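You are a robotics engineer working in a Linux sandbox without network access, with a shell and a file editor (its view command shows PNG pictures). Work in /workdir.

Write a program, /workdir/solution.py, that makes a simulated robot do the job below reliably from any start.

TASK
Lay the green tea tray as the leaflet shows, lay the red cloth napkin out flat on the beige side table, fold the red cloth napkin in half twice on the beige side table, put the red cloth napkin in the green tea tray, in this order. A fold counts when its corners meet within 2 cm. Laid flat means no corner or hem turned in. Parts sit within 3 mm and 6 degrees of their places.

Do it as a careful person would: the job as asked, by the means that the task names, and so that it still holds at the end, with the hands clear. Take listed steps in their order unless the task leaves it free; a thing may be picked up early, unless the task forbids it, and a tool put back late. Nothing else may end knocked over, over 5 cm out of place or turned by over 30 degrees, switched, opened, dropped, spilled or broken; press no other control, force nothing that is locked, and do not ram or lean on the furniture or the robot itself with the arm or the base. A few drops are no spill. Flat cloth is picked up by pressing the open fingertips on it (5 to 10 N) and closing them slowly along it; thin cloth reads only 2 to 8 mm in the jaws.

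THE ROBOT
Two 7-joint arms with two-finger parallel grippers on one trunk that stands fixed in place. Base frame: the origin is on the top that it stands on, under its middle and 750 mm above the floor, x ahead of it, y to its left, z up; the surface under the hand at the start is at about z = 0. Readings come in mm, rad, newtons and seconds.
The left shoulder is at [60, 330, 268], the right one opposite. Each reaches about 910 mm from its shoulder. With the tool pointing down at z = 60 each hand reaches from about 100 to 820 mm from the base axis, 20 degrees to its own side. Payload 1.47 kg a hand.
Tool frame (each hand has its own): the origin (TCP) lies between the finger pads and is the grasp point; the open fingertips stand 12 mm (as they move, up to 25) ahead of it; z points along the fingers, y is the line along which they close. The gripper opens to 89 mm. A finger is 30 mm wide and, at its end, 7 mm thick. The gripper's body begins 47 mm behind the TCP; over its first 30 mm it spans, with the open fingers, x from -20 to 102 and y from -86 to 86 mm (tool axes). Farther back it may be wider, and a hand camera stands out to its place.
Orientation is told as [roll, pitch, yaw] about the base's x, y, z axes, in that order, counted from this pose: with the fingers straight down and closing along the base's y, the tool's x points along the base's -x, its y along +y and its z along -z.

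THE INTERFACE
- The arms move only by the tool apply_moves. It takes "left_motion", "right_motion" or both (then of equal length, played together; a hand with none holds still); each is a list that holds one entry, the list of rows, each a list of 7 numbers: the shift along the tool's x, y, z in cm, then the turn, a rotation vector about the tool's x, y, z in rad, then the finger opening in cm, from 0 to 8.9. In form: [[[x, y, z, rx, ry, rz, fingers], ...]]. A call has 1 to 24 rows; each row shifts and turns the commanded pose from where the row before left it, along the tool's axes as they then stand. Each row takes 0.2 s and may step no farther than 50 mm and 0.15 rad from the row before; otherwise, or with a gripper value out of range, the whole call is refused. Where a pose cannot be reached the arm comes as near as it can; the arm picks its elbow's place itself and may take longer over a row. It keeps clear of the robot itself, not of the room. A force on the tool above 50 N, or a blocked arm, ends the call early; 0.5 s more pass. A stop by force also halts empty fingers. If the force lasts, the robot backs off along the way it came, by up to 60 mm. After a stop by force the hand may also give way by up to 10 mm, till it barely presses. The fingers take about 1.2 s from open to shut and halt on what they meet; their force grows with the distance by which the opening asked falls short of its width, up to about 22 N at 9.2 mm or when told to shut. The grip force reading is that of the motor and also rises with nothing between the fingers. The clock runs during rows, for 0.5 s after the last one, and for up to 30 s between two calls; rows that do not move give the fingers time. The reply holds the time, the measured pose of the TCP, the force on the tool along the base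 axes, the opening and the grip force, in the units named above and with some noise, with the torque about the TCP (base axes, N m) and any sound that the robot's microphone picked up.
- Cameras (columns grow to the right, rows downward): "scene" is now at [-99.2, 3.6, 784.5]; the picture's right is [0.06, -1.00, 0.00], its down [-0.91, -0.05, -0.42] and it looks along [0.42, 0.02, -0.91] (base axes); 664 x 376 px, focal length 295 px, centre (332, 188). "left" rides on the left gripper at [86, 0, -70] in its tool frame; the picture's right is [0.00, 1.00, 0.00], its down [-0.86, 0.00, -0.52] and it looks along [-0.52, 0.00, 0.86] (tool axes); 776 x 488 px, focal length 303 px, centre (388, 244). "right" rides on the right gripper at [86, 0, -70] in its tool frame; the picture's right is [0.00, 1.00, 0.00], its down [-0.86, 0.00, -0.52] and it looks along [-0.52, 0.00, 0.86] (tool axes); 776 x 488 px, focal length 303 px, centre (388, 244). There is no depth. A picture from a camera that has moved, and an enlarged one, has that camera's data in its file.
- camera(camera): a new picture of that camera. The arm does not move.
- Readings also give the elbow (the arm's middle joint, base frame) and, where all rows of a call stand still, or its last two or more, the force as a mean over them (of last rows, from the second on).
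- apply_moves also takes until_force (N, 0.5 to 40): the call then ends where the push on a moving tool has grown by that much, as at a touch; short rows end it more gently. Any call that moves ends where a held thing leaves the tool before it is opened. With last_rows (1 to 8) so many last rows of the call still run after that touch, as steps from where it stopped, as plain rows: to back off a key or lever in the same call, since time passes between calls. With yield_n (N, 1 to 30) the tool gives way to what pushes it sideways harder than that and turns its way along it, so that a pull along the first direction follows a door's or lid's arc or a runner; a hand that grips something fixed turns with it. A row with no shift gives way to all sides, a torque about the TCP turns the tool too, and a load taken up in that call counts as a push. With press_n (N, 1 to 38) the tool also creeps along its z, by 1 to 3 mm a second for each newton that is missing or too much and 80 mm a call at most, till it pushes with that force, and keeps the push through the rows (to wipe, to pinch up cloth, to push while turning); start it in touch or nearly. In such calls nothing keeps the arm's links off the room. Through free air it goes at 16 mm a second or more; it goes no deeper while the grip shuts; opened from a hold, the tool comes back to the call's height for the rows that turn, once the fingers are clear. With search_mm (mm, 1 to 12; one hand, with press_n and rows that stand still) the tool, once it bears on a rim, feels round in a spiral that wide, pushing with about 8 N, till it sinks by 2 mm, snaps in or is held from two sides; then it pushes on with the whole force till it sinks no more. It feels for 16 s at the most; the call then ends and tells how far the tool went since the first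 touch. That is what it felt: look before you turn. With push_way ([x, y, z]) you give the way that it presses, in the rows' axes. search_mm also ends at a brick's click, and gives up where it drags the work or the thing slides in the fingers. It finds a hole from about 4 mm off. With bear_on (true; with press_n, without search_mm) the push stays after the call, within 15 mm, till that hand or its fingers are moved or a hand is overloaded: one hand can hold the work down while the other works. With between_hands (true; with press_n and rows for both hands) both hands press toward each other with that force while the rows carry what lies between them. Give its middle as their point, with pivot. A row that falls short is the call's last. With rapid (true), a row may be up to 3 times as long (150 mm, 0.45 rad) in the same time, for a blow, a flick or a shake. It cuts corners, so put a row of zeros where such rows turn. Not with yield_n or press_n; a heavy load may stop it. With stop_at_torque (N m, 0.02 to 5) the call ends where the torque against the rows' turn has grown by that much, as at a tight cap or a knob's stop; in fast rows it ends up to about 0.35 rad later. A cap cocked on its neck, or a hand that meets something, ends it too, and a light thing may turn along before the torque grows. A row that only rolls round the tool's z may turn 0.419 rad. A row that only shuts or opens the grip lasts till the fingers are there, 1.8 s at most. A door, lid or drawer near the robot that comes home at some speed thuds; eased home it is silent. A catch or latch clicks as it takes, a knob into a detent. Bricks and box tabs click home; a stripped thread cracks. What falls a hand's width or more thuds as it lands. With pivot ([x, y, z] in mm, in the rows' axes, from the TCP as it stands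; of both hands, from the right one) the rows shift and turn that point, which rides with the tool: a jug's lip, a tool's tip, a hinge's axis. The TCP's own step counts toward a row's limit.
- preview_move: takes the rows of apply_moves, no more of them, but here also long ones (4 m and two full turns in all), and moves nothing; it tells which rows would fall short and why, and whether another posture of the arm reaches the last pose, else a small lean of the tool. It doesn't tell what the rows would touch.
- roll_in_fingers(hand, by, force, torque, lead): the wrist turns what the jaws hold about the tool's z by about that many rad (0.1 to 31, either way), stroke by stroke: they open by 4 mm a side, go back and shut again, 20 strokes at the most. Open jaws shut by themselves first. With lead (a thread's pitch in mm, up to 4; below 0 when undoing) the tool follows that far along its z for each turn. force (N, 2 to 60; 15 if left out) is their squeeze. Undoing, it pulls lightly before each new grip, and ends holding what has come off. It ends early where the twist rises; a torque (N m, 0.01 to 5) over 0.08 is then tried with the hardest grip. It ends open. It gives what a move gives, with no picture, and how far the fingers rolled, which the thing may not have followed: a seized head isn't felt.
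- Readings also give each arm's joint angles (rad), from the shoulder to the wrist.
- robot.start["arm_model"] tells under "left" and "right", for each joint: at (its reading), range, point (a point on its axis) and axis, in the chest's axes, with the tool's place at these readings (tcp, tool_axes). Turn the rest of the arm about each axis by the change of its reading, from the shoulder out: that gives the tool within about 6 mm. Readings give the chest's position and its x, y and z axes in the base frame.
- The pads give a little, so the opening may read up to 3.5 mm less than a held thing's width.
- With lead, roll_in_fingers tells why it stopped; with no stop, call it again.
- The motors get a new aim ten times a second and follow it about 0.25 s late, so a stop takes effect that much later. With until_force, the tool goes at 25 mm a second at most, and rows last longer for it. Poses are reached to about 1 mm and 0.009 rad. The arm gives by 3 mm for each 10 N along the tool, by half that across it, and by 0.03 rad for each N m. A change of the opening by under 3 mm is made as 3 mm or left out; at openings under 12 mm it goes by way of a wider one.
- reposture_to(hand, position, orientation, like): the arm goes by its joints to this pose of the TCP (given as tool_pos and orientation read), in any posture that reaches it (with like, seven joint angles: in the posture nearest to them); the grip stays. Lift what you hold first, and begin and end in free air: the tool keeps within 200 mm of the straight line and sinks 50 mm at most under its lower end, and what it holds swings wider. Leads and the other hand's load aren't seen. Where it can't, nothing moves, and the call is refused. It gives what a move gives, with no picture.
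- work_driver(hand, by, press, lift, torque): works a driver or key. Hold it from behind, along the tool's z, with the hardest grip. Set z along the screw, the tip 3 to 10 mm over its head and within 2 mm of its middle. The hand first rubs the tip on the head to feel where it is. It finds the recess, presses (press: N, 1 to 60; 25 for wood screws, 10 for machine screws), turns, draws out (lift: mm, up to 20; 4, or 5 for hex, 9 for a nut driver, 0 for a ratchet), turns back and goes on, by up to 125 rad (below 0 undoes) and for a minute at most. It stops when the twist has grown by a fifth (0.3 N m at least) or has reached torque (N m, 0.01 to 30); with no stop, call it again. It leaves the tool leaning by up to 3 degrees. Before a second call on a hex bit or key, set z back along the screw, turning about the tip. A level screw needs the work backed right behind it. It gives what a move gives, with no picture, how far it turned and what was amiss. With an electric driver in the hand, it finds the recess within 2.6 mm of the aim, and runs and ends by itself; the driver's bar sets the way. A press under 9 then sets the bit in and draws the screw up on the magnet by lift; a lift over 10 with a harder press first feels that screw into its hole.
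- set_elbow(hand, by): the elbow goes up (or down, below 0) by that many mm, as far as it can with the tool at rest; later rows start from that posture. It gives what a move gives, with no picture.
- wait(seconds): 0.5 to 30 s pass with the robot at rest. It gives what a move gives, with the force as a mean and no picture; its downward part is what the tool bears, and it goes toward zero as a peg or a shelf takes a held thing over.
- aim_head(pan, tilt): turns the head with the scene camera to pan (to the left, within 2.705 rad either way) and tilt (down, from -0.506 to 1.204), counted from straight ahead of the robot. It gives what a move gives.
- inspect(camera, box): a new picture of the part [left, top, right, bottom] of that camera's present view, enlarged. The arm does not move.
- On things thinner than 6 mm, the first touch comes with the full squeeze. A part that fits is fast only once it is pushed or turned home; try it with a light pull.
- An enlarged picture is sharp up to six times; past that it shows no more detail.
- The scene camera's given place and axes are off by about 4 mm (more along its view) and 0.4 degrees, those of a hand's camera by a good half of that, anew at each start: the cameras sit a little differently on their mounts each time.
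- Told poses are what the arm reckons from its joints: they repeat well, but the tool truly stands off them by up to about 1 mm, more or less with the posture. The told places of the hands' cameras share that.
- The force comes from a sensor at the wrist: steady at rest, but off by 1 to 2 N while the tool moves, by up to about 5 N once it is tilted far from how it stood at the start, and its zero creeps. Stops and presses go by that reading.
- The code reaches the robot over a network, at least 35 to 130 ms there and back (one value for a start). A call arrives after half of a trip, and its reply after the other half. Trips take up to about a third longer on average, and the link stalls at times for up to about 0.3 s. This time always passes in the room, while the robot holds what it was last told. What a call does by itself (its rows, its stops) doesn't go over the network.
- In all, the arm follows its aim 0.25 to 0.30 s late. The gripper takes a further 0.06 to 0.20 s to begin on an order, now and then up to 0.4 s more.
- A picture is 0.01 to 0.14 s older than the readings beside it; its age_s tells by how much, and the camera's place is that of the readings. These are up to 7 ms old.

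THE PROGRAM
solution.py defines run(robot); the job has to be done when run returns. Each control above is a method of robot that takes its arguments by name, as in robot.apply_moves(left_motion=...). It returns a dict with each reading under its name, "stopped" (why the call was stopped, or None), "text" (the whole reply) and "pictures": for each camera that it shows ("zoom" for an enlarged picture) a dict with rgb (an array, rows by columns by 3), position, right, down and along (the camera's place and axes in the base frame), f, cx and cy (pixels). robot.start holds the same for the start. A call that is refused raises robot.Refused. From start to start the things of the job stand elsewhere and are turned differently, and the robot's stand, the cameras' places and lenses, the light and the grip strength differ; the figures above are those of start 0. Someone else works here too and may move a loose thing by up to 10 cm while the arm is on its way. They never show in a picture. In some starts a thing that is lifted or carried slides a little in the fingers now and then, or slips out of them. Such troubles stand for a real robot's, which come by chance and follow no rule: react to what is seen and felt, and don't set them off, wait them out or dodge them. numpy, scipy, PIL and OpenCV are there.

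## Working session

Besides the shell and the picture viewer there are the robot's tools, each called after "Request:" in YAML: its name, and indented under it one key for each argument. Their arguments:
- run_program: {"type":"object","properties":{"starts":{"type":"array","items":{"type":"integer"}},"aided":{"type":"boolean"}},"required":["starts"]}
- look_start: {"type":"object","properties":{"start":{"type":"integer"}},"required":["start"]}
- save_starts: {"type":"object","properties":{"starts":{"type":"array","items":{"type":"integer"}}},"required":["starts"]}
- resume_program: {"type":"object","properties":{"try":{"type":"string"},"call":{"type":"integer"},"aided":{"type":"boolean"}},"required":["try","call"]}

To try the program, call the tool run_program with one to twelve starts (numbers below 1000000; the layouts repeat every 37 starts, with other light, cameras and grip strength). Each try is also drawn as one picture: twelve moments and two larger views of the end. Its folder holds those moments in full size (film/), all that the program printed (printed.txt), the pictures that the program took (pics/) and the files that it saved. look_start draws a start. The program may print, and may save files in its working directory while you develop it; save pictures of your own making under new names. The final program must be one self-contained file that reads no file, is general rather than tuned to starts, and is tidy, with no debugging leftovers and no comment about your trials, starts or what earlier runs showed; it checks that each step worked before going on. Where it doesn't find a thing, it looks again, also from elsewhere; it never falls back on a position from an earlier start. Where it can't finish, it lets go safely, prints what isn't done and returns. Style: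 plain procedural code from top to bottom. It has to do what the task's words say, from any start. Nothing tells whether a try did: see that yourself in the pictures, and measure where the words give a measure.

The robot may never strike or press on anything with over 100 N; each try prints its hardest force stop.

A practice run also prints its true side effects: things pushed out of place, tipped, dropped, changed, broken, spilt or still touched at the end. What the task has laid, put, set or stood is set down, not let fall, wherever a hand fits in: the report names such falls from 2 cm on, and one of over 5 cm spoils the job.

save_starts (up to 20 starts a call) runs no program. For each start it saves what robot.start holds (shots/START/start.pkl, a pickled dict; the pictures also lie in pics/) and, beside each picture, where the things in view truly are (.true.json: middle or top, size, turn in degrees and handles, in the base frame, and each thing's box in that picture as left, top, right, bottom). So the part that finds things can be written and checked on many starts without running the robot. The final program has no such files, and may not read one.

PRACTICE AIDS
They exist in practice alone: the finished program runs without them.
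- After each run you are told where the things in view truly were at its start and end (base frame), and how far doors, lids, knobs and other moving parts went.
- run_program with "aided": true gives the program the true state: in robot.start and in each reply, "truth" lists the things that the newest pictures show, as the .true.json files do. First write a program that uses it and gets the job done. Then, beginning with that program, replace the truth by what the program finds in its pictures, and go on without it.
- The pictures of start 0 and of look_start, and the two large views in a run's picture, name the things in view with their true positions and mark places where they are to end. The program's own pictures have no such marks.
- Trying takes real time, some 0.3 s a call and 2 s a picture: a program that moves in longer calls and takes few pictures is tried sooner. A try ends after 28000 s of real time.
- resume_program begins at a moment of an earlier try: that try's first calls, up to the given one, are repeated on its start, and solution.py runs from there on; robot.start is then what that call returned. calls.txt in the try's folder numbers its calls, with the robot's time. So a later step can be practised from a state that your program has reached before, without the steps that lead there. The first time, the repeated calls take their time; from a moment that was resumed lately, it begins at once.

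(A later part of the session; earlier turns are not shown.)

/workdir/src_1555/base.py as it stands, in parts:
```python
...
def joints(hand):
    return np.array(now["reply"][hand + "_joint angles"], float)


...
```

```bash
cd /workdir && cat steps.sh && ./steps.sh 078 | cut -c1-420; grep -h "END\|NAPKIN DONE" runs/078*/log.txt | tr '\n' ';'
```

```text
#!/bin/bash
# steps.sh NNN : one line per start
for d in runs/$1_*; do echo -n "${d##*_start}: "; grep "TRAY DONE\|END\|SPREAD\|HANG\|FOLD\|CARRY\|GIVE\|== view\|STOP" $d/log.txt | awk '{ if ($2=="==") printf "(%s) ", $5; else {n=$2; if(n=="SPREAD_BY_HEM")n="HEM"; printf "%s:%s ", $1, n}}'; echo; done
0: 380:TRAY (0.19) 388:HANG (0.21) 404:HANG (0.36) 456:SPREAD (0.44) 526:HEM (0.79) 607:HEM (0.98) 679:FOLD1 (0.5) 724:FOLD2 (0.26) 780:CARRY 839:STOP (0.26) 852:CARRY (0.26) 886:CARRY (0.31) (0.53) 969:SPREAD (0.72) 1037:HEM (0.96) 1096:HEM 1148:END 
1: 57:STOP 120:STOP 408:TRAY (0.18) 415:HANG (0.19) 430:HANG (0.45) 467:SPREAD (0.59) 516:HEM (0.95) 573:FOLD1 (0.49) 627:FOLD2 (0.27) 687:HANG (0.35) 726:SPREAD (0.48) 812:SPREAD (0.8) 861:HEM (0.9) 917:HEM (0.9) 970:HEM (0.99) 1028:FOLD1 (0.5) 1072:FOLD2 (0.26) 1132:HANG 1174:END 
11: 390:TRAY (0.18) 400:HANG (0.18) 415:HANG (0.38) 465:SPREAD (0.4) 528:SPREAD (0.32) 594:HANG (0.44) 637:SPREAD (0.58) 710:HEM (0.92) 780:HEM (0.94) 844:HEM (0.97) 913:FOLD1 (0.5) 960:FOLD2 (0.26) 1024:CARRY (0.26) 1113:END 
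12: 360:STOP 381:TRAY (0.25) 388:HANG (0.3) 439:SPREAD (0.85) 499:HEM (0.99) 569:FOLD1 (0.5) 624:FOLD2 (0.27) 674:CARRY (0.26) (0.45) 782:SPREAD (0.63) 848:HEM (0.98) 908:FOLD1 (0.5) 963:FOLD2 (0.27) 1026:CARRY (0.27) 1096:END 
13: 358:TRAY (0.23) 368:HANG (0.26) 382:HANG (0.45) 424:SPREAD (0.46) 502:SPREAD (0.56) 563:SPREAD (0.35) 617:SPREAD 986:END 
2: 402:TRAY (0.19) 410:HANG (0.37) 458:SPREAD (0.45) 540:SPREAD (0.45) 541:SPREAD (0.81) 607:HEM (0.95) 664:HEM (0.98) 717:HEM (0.98) 772:FOLD1 (0.5) 821:FOLD2 (0.27) 882:CARRY (0.26) 981:END 
3: 392:TRAY (0.2) 399:HANG (0.31) 441:SPREAD (0.47) 516:SPREAD (0.59) 605:SPREAD (0.69) 665:SPREAD (0.81) 725:HEM (0.99) (1.0) 810:FOLD1 (0.51) 858:FOLD2 (0.27) 912:CARRY (0.26) 995:END 
4: 366:TRAY (0.19) 376:HANG (0.45) 410:SPREAD (0.61) 477:HEM (0.98) 554:FOLD1 (0.5) 609:FOLD2 (0.26) 662:CARRY (0.26) 704:CARRY (0.26) 740:CARRY (0.25) (0.39) 881:HEM (0.47) 951:HEM (0.61) 1007:HEM (0.61) 1084:HEM 1132:END 
5: 424:TRAY (0.2) 433:HANG (0.31) 473:SPREAD (0.76) 521:HEM (0.91) 582:HEM (0.99) 828:HEM (1.0) 891:FOLD1 (0.5) 937:FOLD2 (0.27) 988:CARRY (0.27) 1031:CARRY (0.27) 1067:CARRY (0.26) 1104:CARRY (0.28) (0.35) 1202:SPREAD (0.58) 1261:SPREAD (0.83) 1316:HEM 1362:END 
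6: 391:TRAY (0.2) 396:HANG (0.41) 433:SPREAD (0.51) 485:SPREAD (0.47) 537:SPREAD (0.74) 600:SPREAD (0.74) 675:HEM (0.98) 739:FOLD1 (0.5) 793:FOLD2 (0.26) 844:CARRY (0.27) 890:CARRY (0.27) (0.39) 988:SPREAD (0.67) 1044:SPREAD (0.57) 1137:SPREAD (0.47) 1201:SPREAD 1246:END 
8: 163:STOP 366:TRAY (0.16) 377:HANG (0.23) 433:HANG (0.45) 473:SPREAD (0.53) 527:HEM (0.95) 583:HEM (1.0) 650:HEM (1.0) (1.0) 736:FOLD1 (0.51) 796:FOLD2 (0.27) 861:CARRY (0.26) 930:END 
9: 374:TRAY (0.17) 381:HANG (0.19) 397:HANG (0.47) 446:SPREAD (0.61) 506:HEM (0.98) 560:FOLD1 (0.51) 616:FOLD2 (0.26) 666:CARRY (0.25) 757:END 
1148 END 52.4;1174 END 53.2;1110 NAPKIN DONE [];1113 END 49.9;1094 NAPKIN DONE [];1096 END 50.1;986 END 32.0;977 NAPKIN DONE [];981 END 45.2;993 NAPKIN DONE [];995 END 43.7;1132 END 53.0;1362 END 54.1;1246 END 54.2;927 NAPKIN DONE [];930 END 41.4;754 NAPKIN DONE [];757 END 30.4;
```

```bash
cd /workdir && for s in 5 13; do echo == $s; grep -n "TEXT\|STOP" runs/078_start$s/log.txt | cut -c1-330 | head -6; done
```

```text
== 5
65:508 TEXT apply_moves ['right hand out of reach, approached as far as the arm can: row 1 (row 1: the arm is stretched; short by 16.0 mm and 0.0 rad)']
66:511 TEXT apply_moves ['right hand out of reach, approached as far as the arm can: row 1 (row 1: the arm is stretched; short by 6.0 mm and 0.0 rad)']
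67:512 TEXT apply_moves ['right hand out of reach, approached as far as the arm can: row 2 (row 2: the arm is stretched; short by 41.0 mm and 0.0 rad)']
88:638 TEXT apply_moves ['right hand out of reach, approached as far as the arm can: row 1 (row 1: joint 4 at its end (1 is at the shoulder); short by 10.0 mm and 0.0 rad)']
89:639 TEXT apply_moves ['right hand out of reach, approached as far as the arm can: row 1 (row 1: joint 4 at its end (1 is at the shoulder); short by 15.0 mm and 0.0 rad)']
90:640 TEXT apply_moves ['right hand out of reach, approached as far as the arm can: row 1 (row 1: joint 4 at its end (1 is at the shoulder); short by 43.0 mm and 0.0 rad)']
== 13
57:494 TEXT apply_moves ['right hand out of reach, approached as far as the arm can: row 1 (row 1: the arm would meet the other arm; short by 9.0 mm and 0.0 rad)']
77:610 TEXT apply_moves ['right hand out of reach, approached as far as the arm can: row 1 (row 1: the arm would meet the other arm; short by 4.0 mm and 0.0 rad)']
87:665 TEXT apply_moves ['right hand out of reach, approached as far as the arm can: row 1 (row 1: the arm would meet the other arm; short by 13.0 mm and 0.0 rad)']
88:666 TEXT apply_moves ['right hand out of reach, approached as far as the arm can: row 1 (row 1: the arm would meet the other arm; short by 43.0 mm and 0.105 rad)']
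89:667 TEXT apply_moves ['right hand out of reach, approached as far as the arm can: row 1 (row 1: the arm would meet the other arm; short by 17.0 mm and 0.0 rad)']
90:668 TEXT apply_moves ['right hand out of reach, approached as far as the arm can: row 1 (row 1: the arm would meet the other arm; short by 44.0 mm and 0.105 rad)']
```

```bash
cd /workdir && for s in 0 2 4 5 6 11 3 8 9 12 1; do echo "== $s"; awk '/FOLD2/{f=1} f' runs/078_start$s/log.txt | grep -E "FOLD2|CARRY|straddle|lag|== (view|held|turned)|saw|TAKE|STOP|tray check|closer right" | awk '/saw/{print $1,$2,$3,$4,$5,$6,$7; next} /==/{s=$0; sub(/\[\[.*\]\]/,"",s); print s; next} {print}' | awk '/SPREAD|HANG/{exit} {print}' | cut -c1-110 | head -34 | grep -v "closer" | awk '{printf "%s | ", $0} /view/{printf "\n"}' | sed -e 's/  */ /g' -e 's/open //g' | cut -c1-420 | head -7; echo; done
```

```text
== 0
724 FOLD2 9.08 | 780 == view 0.26 top 14.0 sides [2, 5, 10, 6] diag [5, 5] | 
780 saw 0.24 [157.45 155.43] 0.97 2 | 780 lag [ 1.58 -4.73] | 780 CARRY 1 | 828 straddle 7.6 4.0 z 3.11 21.0 0.0 | 828 == held 0.25 top 24.0 sides [1, 5, 12, 7] diag [6, 7] | 839 STOP apply_moves stopped in row 3 (right hand): the held thing left the tool; the commanded pose is now th | 852 == view 0.26 top 14.0 sides [1, 5, 11, 5] diag [6, 6] | 
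852 saw 0.24 [156.73 153.88] 0.97 2 | 852 lag [1.79 2.6 ] | 852 CARRY 1 | 876 straddle 0.0 15.9 z 1.66 26.0 0.0 | 886 == view 0.26 top 14.0 sides [1, 6, 12, 5] diag [7, 6] | 
886 saw 0.24 [156.93 154.44] 0.97 2 | 886 lag [2.13 1.99] | 886 CARRY 1 | 912 straddle 2.5 21.9 z 1.63 31.0 0.0 | 912 == held 0.25 top 28.0 sides [2, 6, 9, 4] diag [5, 3] | 915 == turned 0.25 top 53.0 sides [5, 7, 8, 4] diag [4, 3] | 930 == view 0.31 top 43.0 sides [135, 25, 161, 4] diag [161, 136] | 
930 saw 0.29 [250.2 161.24] 0.71 2 | 930 TAKE OUT [ 279.36 -217.22] 45.48 | 969 == view 0.53 top 31.0 sides [174, 239, 200, 276] diag [79, 403] | 
969 saw 0.5 [410.7 185.68] 0.66 0 | 1037 == view 0.72 top 22.0 sides [212, 297, 285, 157] diag [190, 361] | 
1037 saw 0.69 [306.34 304.25] 0.74 0 | 

== 2
821 FOLD2 17.61 | 882 == view 0.27 top 18.0 sides [13, 4, 12, 5] diag [12, 13] | 
882 saw 0.25 [160.66 160.11] 0.96 2 | 882 lag [-8.42 -4.65] | 882 CARRY 1 | 929 straddle 6.5 2.3 z 2.11 21.0 0.0 | 929 == held 0.25 top 20.0 sides [8, 5, 8, 6] diag [7, 10] | 946 == turned 0.24 top 47.0 sides [6, 4, 7, 5] diag [4, 8] | 963 == view 0.26 top 20.0 sides [5, 3, 3, 4] diag [4, 3] | 
963 saw 0.25 [159.14 157.71] 0.98 2 | 963 lag [4.23 6.68] | 

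== 4
609 FOLD2 14.43 | 662 == view 0.26 top 12.0 sides [1, 5, 1, 6] diag [5, 6] | 
662 saw 0.24 [159.74 157.21] 0.97 2 | 662 lag [-3.9 0.7] | 662 CARRY 1 | 693 straddle 0.0 20.2 z 2.31 21.0 0.0 | 704 == view 0.26 top 11.0 sides [0, 6, 4, 8] diag [6, 8] | 
704 saw 0.25 [159.5 157.37] 0.97 2 | 704 lag [-4.78 -3.06] | 704 CARRY 1 | 729 straddle 0.0 20.3 z 1.96 26.0 0.0 | 740 == view 0.26 top 11.0 sides [1, 6, 5, 8] diag [6, 8] | 
740 saw 0.24 [158.98 155.96] 0.97 2 | 740 lag [-5.22 -2.35] | 740 CARRY 1 | 781 straddle 6.2 5.2 z 2.03 31.0 0.0 | 781 == held 0.23 top 37.0 sides [1, 6, 4, 8] diag [6, 7] | 797 == turned 0.23 top 68.0 sides [3, 12, 7, 22] diag [15, 19] | 812 == view 0.25 top 34.0 sides [8, 13, 7, 27] diag [20, 19] | 
812 saw 0.24 [164.8 164.08] 0.87 2 | 812 TAKE OUT [ 325.12 -234.61] 44.96 | 881 == view 0.39 top 40.0 sides [50, 273, 37, 222] diag [259, 236] | 
881 saw 0.37 [310.22 156.53] 0.75 0 | 951 == view 0.47 top 21.0 sides [6, 307, 22, 301] diag [309, 299] | 
951 saw 0.44 [314.49 154.16] 0.9 0 | 1007 == view 0.61 top 26.0 sides [26, 301, 290, 313] diag [316, 320] | 

== 5
937 FOLD2 3.64 | 988 == view 0.27 top 17.0 sides [9, 2, 15, 21] diag [10, 17] | 
988 saw 0.25 [161.74 157.21] 0.97 2 | 988 lag [ -3.39 -12. ] | 988 CARRY 1 | 1018 straddle 0.0 22.8 z 2.91 21.0 0.0 | 1031 == view 0.27 top 17.0 sides [6, 3, 16, 21] diag [8, 18] | 
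1031 saw 0.25 [160.92 156.8 ] 0.98 | 1031 lag [ -4.24 -13.83] | 1031 CARRY 1 | 1056 straddle 0.0 22.2 z 2.36 26.0 0.0 | 1067 == view 0.27 top 17.0 sides [6, 3, 15, 21] diag [8, 18] | 
1067 saw 0.25 [161.49 156.6 ] 0.97 | 1067 lag [ -4.27 -13.3 ] | 1067 CARRY 1 | 1092 straddle 0.8 28.0 z 2.13 31.0 0.0 | 1104 == view 0.26 top 17.0 sides [6, 3, 16, 21] diag [8, 18] | 
1104 saw 0.24 [161.06 156.6 ] 0.96 | 1104 lag [ -3.72 -13.99] | 1104 CARRY 1 | 1129 straddle 2.0 28.0 z 1.93 36.0 0.0 | 1129 == held 0.24 top 28.0 sides [7, 3, 19, 28] diag [9, 22] | 1145 == turned 0.25 top 43.0 sides [6, 2, 35, 41] diag [7, 36] | 1159 == view 0.28 top 35.0 sides [5, 2, 38, 43] diag [5, 39] | 
1159 saw 0.27 [174. 160.5] 0.95 2 | 1159 TAKE OUT [ 251.58 -178.68] 46.64 | 1202 == view 0.35 top 41.0 sides [273, 86, 199, 133] diag [332, 146] | 
1202 saw 0.33 [333.05 149.55] 0.66 0 | 

== 6
793 FOLD2 15.21 | 844 == view 0.26 top 19.0 sides [4, 9, 9, 15] diag [13, 11] | 
844 saw 0.25 [161.01 157.5 ] 0.96 | 844 lag [-2.52 -4.45] | 844 CARRY 1 | 878 straddle 0.0 20.1 z 2.21 21.0 0.0 | 890 == view 0.27 top 15.0 sides [3, 9, 8, 14] diag [12, 11] | 
890 saw 0.25 [159.95 157.49] 0.97 2 | 890 lag [-3.1 -4.81] | 890 CARRY 1 | 918 straddle 2.4 28.1 z 1.56 26.0 0.0 | 918 == held 0.24 top 36.0 sides [4, 14, 12, 28] diag [19, 24] | 933 == turned 0.24 top 62.0 sides [4, 36, 11, 50] diag [40, 45] | 949 == view 0.27 top 26.0 sides [4, 39, 12, 54] diag [43, 50] | 
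949 saw 0.27 [174. 174.] 0.88 2 | 949 TAKE OUT [ 297.12 -227.8 ] 45.17 | 988 == view 0.39 top 42.0 sides [100, 194, 54, 246] diag [217, 240] | 
988 saw 0.37 [316.79 154.7 ] 0.74 | 1044 == view 0.67 top 26.0 sides [238, 292, 106, 291] diag [396, 229] | 
1044 saw 0.65 [313.55 265. ] 0.77 | 1137 == view 0.57 top 30.0 sides [220, 295, 192, 252] diag [388, 105] | 
1137 saw 0.55 [311.94 260.03] 0.67 0 | 1201 == view 0.47 top 30.0 sides [197, 292, 257, 254] diag [389, 63] | 

== 11
960 FOLD2 5.11 | 1024 == view 0.26 top 17.0 sides [11, 2, 9, 2] diag [10, 9] | 
1024 saw 0.25 [161.17 159.47] 0.97 2 | 1024 lag [-7.07 -2.84] | 1024 CARRY 1 | 1064 straddle 3.6 28.5 z 1.41 21.0 0.0 | 1064 == held 0.24 top 22.0 sides [5, 3, 8, 5] diag [4, 8] | 1081 == turned 0.23 top 46.0 sides [7, 3, 8, 4] diag [5, 8] | 1096 == view 0.26 top 23.0 sides [4, 3, 4, 4] diag [2, 2] | 
1096 saw 0.25 [158.69 158.65] 0.97 2 | 1096 lag [4.92 5.17] | 

== 3
858 FOLD2 20.67 | 912 == view 0.27 top 16.0 sides [8, 6, 10, 3] diag [11, 7] | 
912 saw 0.24 [156. 154.5] 0.99 2 | 912 lag [-3.51 1. ] | 912 CARRY 0 | 944 straddle 3.2 28.0 z 2.24 18.0 0.0 | 944 == held 0.25 top 19.0 sides [7, 5, 9, 2] diag [8, 6] | 960 == turned 0.23 top 47.0 sides [8, 4, 10, 4] diag [9, 7] | 977 == view 0.26 top 22.0 sides [6, 3, 8, 2] diag [8, 6] | 
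977 saw 0.24 [159.46 157.37] 0.96 2 | 977 lag [-0.11 2.49] | 

== 8
796 FOLD2 -6.75 | 861 == view 0.27 top 16.0 sides [3, 9, 10, 5] diag [12, 4] | 
861 saw 0.25 [158.65 158.65] 0.97 2 | 861 lag [-1.73 -9.43] | 861 CARRY 0 | 885 straddle 10.4 28.5 z 2.74 18.0 0.0 | 885 == held 0.26 top 19.0 sides [2, 10, 10, 6] diag [12, 5] | 900 == turned 0.24 top 41.0 sides [2, 8, 8, 6] diag [10, 5] | 912 == view 0.26 top 20.0 sides [2, 6, 8, 5] diag [8, 5] | 
912 saw 0.24 [159.7 159.07] 0.95 2 | 912 lag [3.18 9.71] | 

== 9
616 FOLD2 17.31 | 666 == view 0.26 top 17.0 sides [21, 7, 15, 1] diag [15, 21] | 
666 saw 0.26 [162.84 162.09] 0.96 2 | 666 lag [-8.71 -5.49] | 666 CARRY 0 | 709 straddle 6.1 4.7 z 1.84 18.0 0.0 | 709 == held 0.25 top 18.0 sides [20, 6, 15, 1] diag [15, 20] | 725 == turned 0.24 top 46.0 sides [14, 5, 10, 1] diag [9, 15] | 740 == view 0.25 top 21.0 sides [5, 2, 6, 2] diag [4, 7] | 
740 saw 0.25 [159.46 157.83] 0.97 2 | 740 lag [4.78 7.54] | 

== 12
624 FOLD2 16.05 | 674 == view 0.27 top 29.0 sides [6, 20, 11, 6] diag [14, 12] | 
674 saw 0.25 [160.74 159.48] 0.96 2 | 674 lag [-11.97 -6.64] | 674 CARRY 0 | 716 straddle 5.9 4.6 z 3.04 18.0 0.0 | 716 == held 0.24 top 45.0 sides [6, 19, 11, 5] diag [13, 11] | 731 == turned 0.23 top 53.0 sides [6, 19, 12, 7] diag [13, 13] | 746 == view 0.26 top 29.0 sides [4, 18, 15, 19] diag [14, 23] | 
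746 saw 0.25 [163.5 159. ] 0.94 | 746 lag [25.59 10.38] | 746 TAKE OUT [ 296.24 -296.97] 43.09 | 782 == view 0.45 top 44.0 sides [163, 265, 59, 211] diag [179, 319] | 
782 saw 0.43 [343.7 186.66] 0.67 0 | 848 == view 0.63 top 25.0 sides [234, 280, 137, 314] diag [181, 398] | 
848 saw 0.6 [320.39 258.36] 0.73 0 | 908 == view 0.98 top 8.0 sides [309, 311, 308, 310] diag [434, 441] | 
908 saw 0.95 [314.89 312.56] 0.96 0 | 963 == view 0.5 top 22.0 sides [5, 315, 5, 314] diag [319, 311] | 
963 saw 0.47 [319.08 150.74] 0.96 1 | 963 FOLD2 16.08 | 1026 == view 0.27 top 29.0 sides [3, 11, 10, 9] diag [7, 11] | 

== 1
627 FOLD2 20.4 | 687 == view 0.27 top 35.0 sides [32, 2, 15, 46] diag [31, 14] | 
687 saw 0.26 [174. 160.5] 0.91 2 | 726 == view 0.35 top 36.0 sides [130, 213, 54, 253] diag [305, 171] | 
726 saw 0.32 [316.43 147.17] 0.69 0 | 812 == view 0.48 top 21.0 sides [279, 245, 299, 286] diag [415, 55] | 
812 saw 0.45 [411.68 215.29] 0.5 0 | 861 == view 0.8 top 25.0 sides [310, 255, 260, 255] diag [386, 378] | 
861 saw 0.78 [310.12 287.33] 0.87 0 | 917 == view 0.9 top 17.0 sides [310, 312, 309, 246] diag [395, 434] | 
917 saw 0.89 [314. 310.25] 0.91 0 | 970 == view 0.9 top 30.0 sides [312, 263, 299, 314] diag [402, 435] | 
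970 saw 0.89 [311.96 310.29] 0.91 0 | 1028 == view 0.99 top 10.0 sides [310, 313, 308, 316] diag [442, 439] | 
```

```bash
cd /workdir && for s in 5 13; do echo == $s; awk -v a=$([ $s = 5 ] && echo 582 || echo 617) '$1>=a' runs/078_start$s/log.txt | cut -c1-230 | head -14; done; python3 - <<'E'
import json,numpy as np
np.set_printoptions(precision=2,suppress=True,linewidth=200)
for s,a,b in ((5,628,646),(5,815,832),(13,652,670)):
    print(s)
    for l in open(f'runs/078_start{s}/joints.txt'):
        j=json.loads(l)
        if a<j[1]<b: print(j[0][:5],j[1],'L',np.array(j[2]).round(),'R',np.array(j[8]).round(),np.array(j[9]),np.array(j[10]),np.array(j[11]).round())
E
```

```text
== 5
582   == view open 0.91 top 15.0 [[296, 420, 1], [171, 134, 2], [474, 68, 1], [538, 365, 1]] sides [312, 310, 303, 248] diag [394, 433]
582   saw 0.9 [315.3  309.29] 0.92 0 [([472, 68], 91, 1.0), ([268, 427], 93, 0.3), ([173, 136], 103, 1.0), ([538, 367], 116, 0.9)]
582 SPREAD_BY_HEM 8.51 [(array([509.07, 355.1 ]), 'corner', 0.5), (array([449.95,  90.2 ]), 'corner', 0.5)]
582 lane [540.   335.23] 0.0 (365.0, 298) free, lies, suits 4.12 26.0 -6.44
587 closer left [-1.5 -1.5] 0.08
591 closer right [-1.5 -1.5] 0.04
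611 pinch {'left': (2.0, 28.1, 36.0), 'right': (2.0, 28.2, 36.0)}
617 taut 280.71 span 271.42
617   == taut open 0.08 top 311.0 [[138, 491, 32], [97, 188, 34], [123, 181, 281], [121, 478, 273]] sides [305, 248, 297, 241] diag [397, 376]
628   == landed open 0.86 top 24.0 [[260, 500, 1], [252, 189, 1], [525, 184, 1], [506, 477, 1]] sides [311, 273, 293, 247] diag [412, 384]
638 TEXT apply_moves ['right hand out of reach, approached as far as the arm can: row 1 (row 1: joint 4 at its end (1 is at the shoulder); short by 10.0 mm and 0.0 rad)']
639 TEXT apply_moves ['right hand out of reach, approached as far as the arm can: row 1 (row 1: joint 4 at its end (1 is at the shoulder); short by 15.0 mm and 0.0 rad)']
640 TEXT apply_moves ['right hand out of reach, approached as far as the arm can: row 1 (row 1: joint 4 at its end (1 is at the shoulder); short by 43.0 mm and 0.0 rad)']
641 TEXT apply_moves ['right hand out of reach, approached as far as the arm can: row 1 (row 1: joint 4 at its end (1 is at the shoulder); short by 15.0 mm and 0.0 rad)']
== 13
617   == view open 0.35 top 31.0 [[387, 500, 1], [389, 316, 1], [167, 154, 10], [300, 297, 5]] sides [184, 274, 195, 220] diag [410, 91]
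617   saw 0.32 [396.85 150.04] 0.54 0 [([169, 154], 61, 0.1), ([389, 321], 100, 1.0), ([384, 500], 108, 0.9), ([282, 470], 118, 0.2)]
617 SPREAD 2.02 [(array([306.44, 462.71]), 'hem', np.float64(0.42)), (array([212.45, 195.72]), 'cloth', -0.0)]
617 lane [230.  316.1] 2.84 (303.4, 305) free, lies, suits 9.28 5.08 None
622 closer left [-4.5 -3. ] 0.13
626 closer right [ 1.5 -9. ] 0.22
644 pinch {'left': (2.0, 27.4, 38.0), 'right': (2.0, 26.9, 38.0)}
651 taut 298.55
651   == taut open 0.17 top 327.0 [[560, 374, 229], [570, 256, 221], [459, 51, 270], [519, 242, 83]] sides [118, 238, 273, 201] diag [340, 147]
665 TEXT apply_moves ['right hand out of reach, approached as far as the arm can: row 1 (row 1: the arm would meet the other arm; short by 13.0 mm and 0.0 rad)']
666 TEXT apply_moves ['right hand out of reach, approached as far as the arm can: row 1 (row 1: the arm would meet the other arm; short by 43.0 mm and 0.105 rad)']
667 TEXT apply_moves ['right hand out of reach, approached as far as the arm can: row 1 (row 1: the arm would meet the other arm; short by 17.0 mm and 0.0 rad)']
668 TEXT apply_moves ['right hand out of reach, approached as far as the arm can: row 1 (row 1: the arm would meet the other arm; short by 44.0 mm and 0.105 rad)']
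668 TEXT apply_moves ['right hand out of reach, approached as far as the arm can: row 1 (row 1: the arm would meet the other arm; short by 17.0 mm and 0.0 rad)']
5
apply 629.5 L [510. 473.  26.] R [511. 198.  32.] [-0.01 -0.   -1.57] [ 0.74  1.06  0.24  1.   -0.23  1.11 -0.61] [ 259. -132.  366.]
apply 631.0 L [510. 473.  27.] R [511. 198.  26.] [-0.01 -0.   -1.57] [ 0.74  1.07  0.24  0.99 -0.23  1.1  -0.61] [ 260. -131.  363.]
apply 632.2 L [511. 473.  26.] R [511. 199.  26.] [-0.    0.   -1.57] [ 0.74  1.07  0.24  1.   -0.23  1.1  -0.61] [ 260. -131.  363.]
apply 634.6 L [541. 474.  25.] R [541. 199.  25.] [-0.   -0.01 -1.57] [ 0.75  1.22  0.23  0.73 -0.23  1.22 -0.67] [ 267. -122.  322.]
apply 636.1 L [540. 473. 114.] R [540. 199. 111.] [-0.   -0.   -1.57] [ 0.76  1.16  0.23  0.59 -0.21  1.41 -0.68] [ 261. -122.  340.]
apply 637.2 L [540. 473. 113.] R [538. 197. 140.] [-0.   -0.   -1.57] [ 0.81  1.27  0.18  0.3  -0.17  1.59 -0.71] [ 257. -110.  307.]
apply 638.4 L [540. 473. 113.] R [508. 199. 140.] [-0.01 -0.01 -1.57] [ 0.87  1.46  0.08 -0.07 -0.08  1.76 -0.7 ] [ 248. -100.  249.]
apply 639.2 L [540. 473. 113.] R [509. 197. 142.] [-0.01 -0.01 -1.57] [ 0.87  1.46  0.08 -0.08 -0.08  1.77 -0.71] [ 248. -100.  248.]
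apply 640.1 L [540. 473. 113.] R [508. 198. 143.] [-0.01 -0.01 -1.57] [ 0.87  1.44  0.08 -0.05 -0.08  1.77 -0.7 ] [248. -99. 253.]
apply 640.9 L [540. 473. 113.] R [507. 196. 144.] [-0.01 -0.01 -1.57] [ 0.87  1.45  0.08 -0.07 -0.08  1.78 -0.71] [ 248. -100.  251.]
apply 641.7 L [540. 473. 113.] R [505. 197. 144.] [-0.01 -0.01 -1.57] [ 0.88  1.46  0.08 -0.08 -0.08  1.78 -0.7 ] [247. -99. 250.]
apply 642.5 L [540. 473. 113.] R [505. 195. 146.] [-0.02 -0.02 -1.57] [ 0.87  1.44  0.08 -0.05 -0.08  1.79 -0.7 ] [ 248. -100.  256.]
apply 643.5 L [540. 473. 113.] R [505. 195. 146.] [-0.02 -0.02 -1.57] [ 0.87  1.44  0.08 -0.05 -0.08  1.78 -0.7 ] [ 248. -100.  256.]
apply 644.5 L [540. 473. 113.] R [505. 195. 146.] [-0.02 -0.02 -1.57] [ 0.87  1.44  0.08 -0.05 -0.08  1.78 -0.7 ] [ 248. -100.  256.]
apply 645.7 L [540. 473. 179.] R [505. 195. 146.] [-0.02 -0.02 -1.57] [ 0.87  1.44  0.08 -0.05 -0.08  1.78 -0.7 ] [ 248. -100.  256.]
5
apply 815.6 L [540. 473. 181.] R [ 472. -108.  429.] [-0.18 -0.27 -1.85] [ 0.57  0.92  0.38 -0.07 -0.49  2.61 -0.81] [ 270. -171.  407.]
apply 816.4 L [540. 473. 181.] R [ 472. -108.  429.] [-0.18 -0.27 -1.85] [ 0.57  0.92  0.38 -0.07 -0.49  2.61 -0.81] [ 270. -171.  407.]
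apply 817.2 L [540. 473. 181.] R [ 472. -108.  429.] [-0.18 -0.27 -1.85] [ 0.57  0.92  0.38 -0.07 -0.49  2.61 -0.81] [ 270. -171.  407.]
apply 818.0 L [540. 473. 181.] R [ 472. -108.  430.] [-0.18 -0.27 -1.85] [ 0.57  0.91  0.38 -0.06 -0.49  2.6  -0.81] [ 270. -173.  409.]
apply 818.8 L [540. 474. 181.] R [ 470. -114.  434.] [-0.18 -0.27 -1.85] [ 0.56  0.9   0.38 -0.07 -0.49  2.62 -0.81] [ 270. -175.  411.]
apply 819.6 L [540. 473. 181.] R [ 470. -115.  434.] [-0.18 -0.27 -1.85] [ 0.56  0.91  0.38 -0.07 -0.49  2.62 -0.81] [ 271. -175.  410.]
apply 820.4 L [540. 473. 181.] R [ 468. -122.  439.] [-0.18 -0.27 -1.85] [ 0.56  0.89  0.43 -0.07 -0.56  2.63 -0.82] [ 268. -175.  415.]
repos 822.3 L [540. 473. 181.] R [ 468. -121.  439.] [-0.19 -0.27 -1.85] [ 0.33  0.41  0.3   0.85 -0.17  2.22 -0.71] [ 210. -262.  516.]
apply 825.5 L [540. 473. 180.] R [ 330. -470.  320.] [ 0.01  0.   -2.84] [-0.19 -0.62 -0.21  2.32 -0.12  1.43 -0.64] [ -68. -317.  536.]
apply 828.5 L [400. 335. 411.] R [ 330. -470.  320.] [ 0.    0.   -2.84] [-0.19 -0.62 -0.21  2.32 -0.12  1.43 -0.64] [ -68. -317.  536.]
13
apply 652.2 L [551. 370. 302.] R [465.  90. 302.] [ 0.    0.   -0.93] [ 0.44  0.41  0.49  1.33 -0.19  1.44 -1.3 ] [ 194. -239.  518.]
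apply 653.5 L [500. 384. 278.] R [414. 107. 278.] [-0.   -0.   -0.93] [ 0.47  0.33  0.52  1.51 -0.17  1.34 -1.22] [ 172. -244.  530.]
apply 655.3 L [422. 409. 182.] R [336. 132. 182.] [ 0.    0.   -0.93] [ 0.54  0.31  0.55  1.84 -0.18  1.05 -1.05] [ 159. -239.  534.]
apply 657.4 L [327. 437.  68.] R [242. 160.  68.] [ 0.    0.   -0.93] [ 0.71  0.45  0.54  2.01 -0.33  0.76 -0.77] [ 171. -200.  512.]
apply 658.4 L [289. 450.  58.] R [203. 172.  58.] [ 0.    0.   -0.93] [ 0.79  0.48  0.54  2.01 -0.35  0.74 -0.68] [ 164. -188.  508.]
apply 659.5 L [268. 440.  31.] R [192. 193.  31.] [ 0.   -0.01 -0.93] [ 0.86  0.58  0.5   1.94 -0.41  0.73 -0.61] [ 171. -162.  488.]
apply 661.3 L [268. 440.  31.] R [192. 193.  31.] [ 0.   -0.01 -0.93] [ 0.86  0.58  0.5   1.94 -0.41  0.73 -0.61] [ 171. -163.  488.]
apply 664.1 L [254. 444. 126.] R [178. 197. 125.] [ 0.   -0.01 -0.93] [ 0.82  0.41  0.59  1.89 -0.29  0.93 -0.66] [ 146. -195.  519.]
apply 664.9 L [254. 444. 126.] R [178. 197. 128.] [ 0.   -0.01 -0.93] [ 0.82  0.41  0.59  1.89 -0.29  0.93 -0.67] [ 145. -196.  520.]
apply 665.8 L [254. 444. 126.] R [178. 196. 127.] [ 0.   -0.01 -0.94] [ 0.82  0.4   0.59  1.89 -0.28  0.93 -0.66] [ 145. -197.  520.]
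apply 666.6 L [254. 444. 126.] R [178. 196. 127.] [ 0.   -0.01 -0.94] [ 0.82  0.4   0.59  1.89 -0.28  0.93 -0.66] [ 145. -197.  520.]
apply 667.5 L [254. 444. 126.] R [178. 196. 127.] [ 0.   -0.01 -0.94] [ 0.82  0.4   0.59  1.89 -0.28  0.93 -0.66] [ 145. -197.  520.]
apply 668.5 L [254. 444. 126.] R [178. 196. 127.] [ 0.   -0.01 -0.94] [ 0.82  0.4   0.59  1.89 -0.28  0.93 -0.66] [ 145. -197.  520.]
apply 669.4 L [254. 444. 126.] R [178. 196. 127.] [ 0.   -0.01 -0.94] [ 0.82  0.4   0.59  1.89 -0.28  0.93 -0.66] [ 145. -197.  520.]
```

```bash
cd /workdir && awk '$1>=665 && $1<=700' runs/078_start13/log.txt | cut -c1-250 | awk '!s[substr($0,5,150)]++' | head -20; python3 - <<'E'
import json,numpy as np
np.set_printoptions(precision=2,suppress=True,linewidth=220)
for s,a,b in ((13,657,690),(13,980,990)):
    print(s)
    for l in open(f'runs/078_start{s}/joints.txt'):
        j=json.loads(l)
        if a<j[1]<b: print(j[0][:5],j[1],'L',np.array(j[2]).round(),np.array(j[3])[2],np.array(j[4]),np.array(j[5]).round(),'R',np.array(j[8]).round(),np.array(j[11]).round())
E
```

```text
665 TEXT apply_moves ['right hand out of reach, approached as far as the arm can: row 1 (row 1: the arm would meet the other arm; short by 13.0 mm and 0.0 rad)']
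666 TEXT apply_moves ['right hand out of reach, approached as far as the arm can: row 1 (row 1: the arm would meet the other arm; short by 43.0 mm and 0.105 rad)']
667 TEXT apply_moves ['right hand out of reach, approached as far as the arm can: row 1 (row 1: the arm would meet the other arm; short by 17.0 mm and 0.0 rad)']
668 TEXT apply_moves ['right hand out of reach, approached as far as the arm can: row 1 (row 1: the arm would meet the other arm; short by 44.0 mm and 0.105 rad)']
676 TEXT apply_moves ['right hand out of reach, approached as far as the arm can: row 1 (row 1: the arm would meet the other arm; short by 11.0 mm and 0.0 rad)']
686 TEXT apply_moves ['right hand out of reach, approached as far as the arm can: row 1 (row 1: the arm would meet the other arm; short by 12.0 mm and 0.0 rad)']
13
apply 657.4 L [327. 437.  68.] -1.133 [-0.32 -0.3  -0.07  2.88 -0.04  0.56  1.66] [ 24. 322. 563.] R [242. 160.  68.] [ 171. -200.  512.]
apply 658.4 L [289. 450.  58.] -1.135 [-0.38 -0.38 -0.12  2.98 -0.09  0.54  1.58] [  1. 313. 559.] R [203. 172.  58.] [ 164. -188.  508.]
apply 659.5 L [268. 440.  31.] -1.135 [-0.39 -0.34 -0.13  3.07 -0.09  0.41  1.57] [ 14. 318. 562.] R [192. 193.  31.] [ 171. -162.  488.]
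apply 661.3 L [268. 440.  31.] -1.133 [-0.39 -0.33 -0.13  3.06 -0.09  0.42  1.58] [ 15. 319. 562.] R [192. 193.  31.] [ 171. -163.  488.]
apply 664.1 L [254. 444. 126.] -1.133 [-0.27 -0.82 -0.31  2.99 -0.27  0.98  1.68] [-119.  298.  504.] R [178. 197. 125.] [ 146. -195.  519.]
apply 664.9 L [254. 444. 126.] -1.133 [-0.27 -0.82 -0.31  2.99 -0.27  0.98  1.68] [-119.  298.  504.] R [178. 197. 128.] [ 145. -196.  520.]
apply 665.8 L [254. 444. 126.] -1.133 [-0.27 -0.82 -0.31  2.99 -0.27  0.98  1.68] [-119.  298.  504.] R [178. 196. 127.] [ 145. -197.  520.]
apply 666.6 L [254. 444. 126.] -1.133 [-0.27 -0.82 -0.31  2.99 -0.27  0.98  1.68] [-119.  298.  504.] R [178. 196. 127.] [ 145. -197.  520.]
apply 667.5 L [254. 444. 126.] -1.133 [-0.27 -0.82 -0.31  2.99 -0.27  0.98  1.68] [-119.  298.  504.] R [178. 196. 127.] [ 145. -197.  520.]
apply 668.5 L [254. 444. 126.] -1.133 [-0.27 -0.82 -0.31  2.99 -0.27  0.98  1.68] [-119.  298.  504.] R [178. 196. 127.] [ 145. -197.  520.]
apply 669.4 L [254. 444. 126.] -1.133 [-0.27 -0.82 -0.31  2.99 -0.27  0.98  1.68] [-119.  298.  504.] R [178. 196. 127.] [ 145. -197.  520.]
apply 670.2 L [254. 444. 126.] -1.133 [-0.27 -0.82 -0.31  2.99 -0.27  0.98  1.68] [-119.  298.  504.] R [178. 196. 127.] [ 145. -197.  520.]
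apply 671.5 L [254. 444. 126.] -1.133 [-0.27 -0.82 -0.31  2.99 -0.27  0.98  1.68] [-119.  298.  504.] R [178. 196. 127.] [ 145. -197.  520.]
apply 672.7 L [254. 444. 126.] -1.133 [-0.27 -0.82 -0.31  2.99 -0.27  0.98  1.68] [-119.  298.  504.] R [178. 196. 127.] [ 145. -197.  520.]
apply 673.9 L [254. 443. 180.] -1.133 [-0.24 -0.93 -0.27  2.87 -0.23  1.19  1.69] [-142.  295.  484.] R [178. 196. 127.] [ 145. -197.  520.]
apply 674.8 L [254. 443. 180.] -1.133 [-0.24 -0.93 -0.27  2.87 -0.23  1.19  1.69] [-142.  296.  484.] R [178. 196. 129.] [ 144. -197.  521.]
apply 675.6 L [254. 443. 180.] -1.133 [-0.24 -0.93 -0.27  2.87 -0.23  1.19  1.69] [-142.  296.  484.] R [178. 196. 128.] [ 145. -197.  521.]
apply 676.5 L [254. 443. 180.] -1.133 [-0.24 -0.93 -0.27  2.87 -0.23  1.19  1.69] [-142.  296.  484.] R [178. 196. 128.] [ 144. -197.  521.]
apply 677.3 L [254. 443. 180.] -1.133 [-0.24 -0.93 -0.27  2.87 -0.23  1.19  1.69] [-142.  296.  484.] R [178. 196. 128.] [ 144. -197.  521.]
apply 678.2 L [254. 443. 180.] -1.133 [-0.24 -0.93 -0.27  2.87 -0.23  1.19  1.69] [-142.  296.  484.] R [178. 196. 128.] [ 144. -197.  521.]
apply 679.0 L [254. 443. 180.] -1.133 [-0.24 -0.93 -0.27  2.87 -0.23  1.19  1.69] [-142.  296.  484.] R [178. 196. 128.] [ 144. -197.  521.]
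apply 679.9 L [254. 443. 180.] -1.133 [-0.24 -0.93 -0.27  2.87 -0.23  1.19  1.69] [-142.  296.  484.] R [178. 196. 128.] [ 144. -197.  521.]
apply 680.7 L [254. 443. 180.] -1.133 [-0.24 -0.93 -0.27  2.87 -0.23  1.19  1.69] [-142.  296.  484.] R [178. 196. 128.] [ 144. -197.  521.]
apply 682.0 L [254. 443. 180.] -1.133 [-0.24 -0.93 -0.27  2.87 -0.23  1.19  1.69] [-142.  296.  484.] R [178. 196. 128.] [ 144. -197.  521.]
apply 683.2 L [254. 443. 180.] -1.133 [-0.24 -0.93 -0.27  2.87 -0.23  1.19  1.69] [-142.  296.  484.] R [178. 196. 128.] [ 145. -197.  521.]
apply 684.0 L [254. 443. 180.] -1.133 [-0.24 -0.93 -0.27  2.87 -0.24  1.19  1.7 ] [-142.  295.  484.] R [178. 196. 128.] [ 145. -197.  521.]
apply 684.8 L [254. 443. 180.] -1.133 [-0.24 -0.93 -0.27  2.87 -0.24  1.19  1.7 ] [-142.  295.  483.] R [178. 196. 128.] [ 145. -197.  521.]
apply 685.7 L [254. 443. 180.] -1.133 [-0.24 -0.93 -0.27  2.87 -0.24  1.19  1.7 ] [-142.  295.  483.] R [178. 196. 128.] [ 145. -197.  521.]
apply 686.5 L [254. 443. 180.] -1.133 [-0.24 -0.93 -0.27  2.87 -0.24  1.19  1.7 ] [-142.  295.  483.] R [178. 196. 128.] [ 145. -197.  521.]
apply 687.4 L [254. 443. 180.] -1.133 [-0.24 -0.93 -0.27  2.87 -0.24  1.19  1.7 ] [-142.  295.  483.] R [178. 196. 128.] [ 145. -197.  521.]
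apply 688.4 L [254. 443. 180.] -1.133 [-0.24 -0.93 -0.27  2.87 -0.24  1.19  1.7 ] [-142.  295.  483.] R [178. 196. 128.] [ 145. -197.  521.]
apply 689.2 L [254. 443. 180.] -1.133 [-0.24 -0.93 -0.27  2.87 -0.24  1.19  1.7 ] [-142.  295.  483.] R [178. 196. 128.] [ 145. -197.  521.]
13
apply 980.6 L [254. 443. 180.] -1.133 [-0.24 -0.93 -0.26  2.87 -0.23  1.19  1.69] [-142.  294.  484.] R [178. 194. 130.] [ 144. -199.  522.]
apply 981.4 L [254. 443. 180.] -1.133 [-0.24 -0.93 -0.26  2.87 -0.23  1.19  1.7 ] [-142.  294.  484.] R [178. 194. 130.] [ 144. -199.  522.]
apply 982.3 L [254. 443. 180.] -1.133 [-0.24 -0.93 -0.26  2.87 -0.23  1.19  1.69] [-142.  294.  484.] R [178. 194. 130.] [ 144. -199.  522.]
apply 983.1 L [254. 443. 180.] -1.133 [-0.24 -0.93 -0.26  2.87 -0.23  1.19  1.69] [-142.  294.  484.] R [178. 194. 130.] [ 144. -199.  522.]
apply 983.9 L [254. 443. 180.] -1.133 [-0.24 -0.93 -0.26  2.87 -0.23  1.19  1.69] [-142.  294.  484.] R [178. 194. 130.] [ 144. -199.  522.]
apply 984.8 L [254. 443. 180.] -1.133 [-0.24 -0.92 -0.27  2.86 -0.23  1.2   1.69] [-139.  296.  487.] R [178. 194. 130.] [ 144. -199.  522.]
apply 985.6 L [254. 443. 180.] -1.133 [-0.24 -0.92 -0.27  2.86 -0.23  1.2   1.69] [-139.  296.  486.] R [178. 194. 130.] [ 144. -199.  522.]
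```

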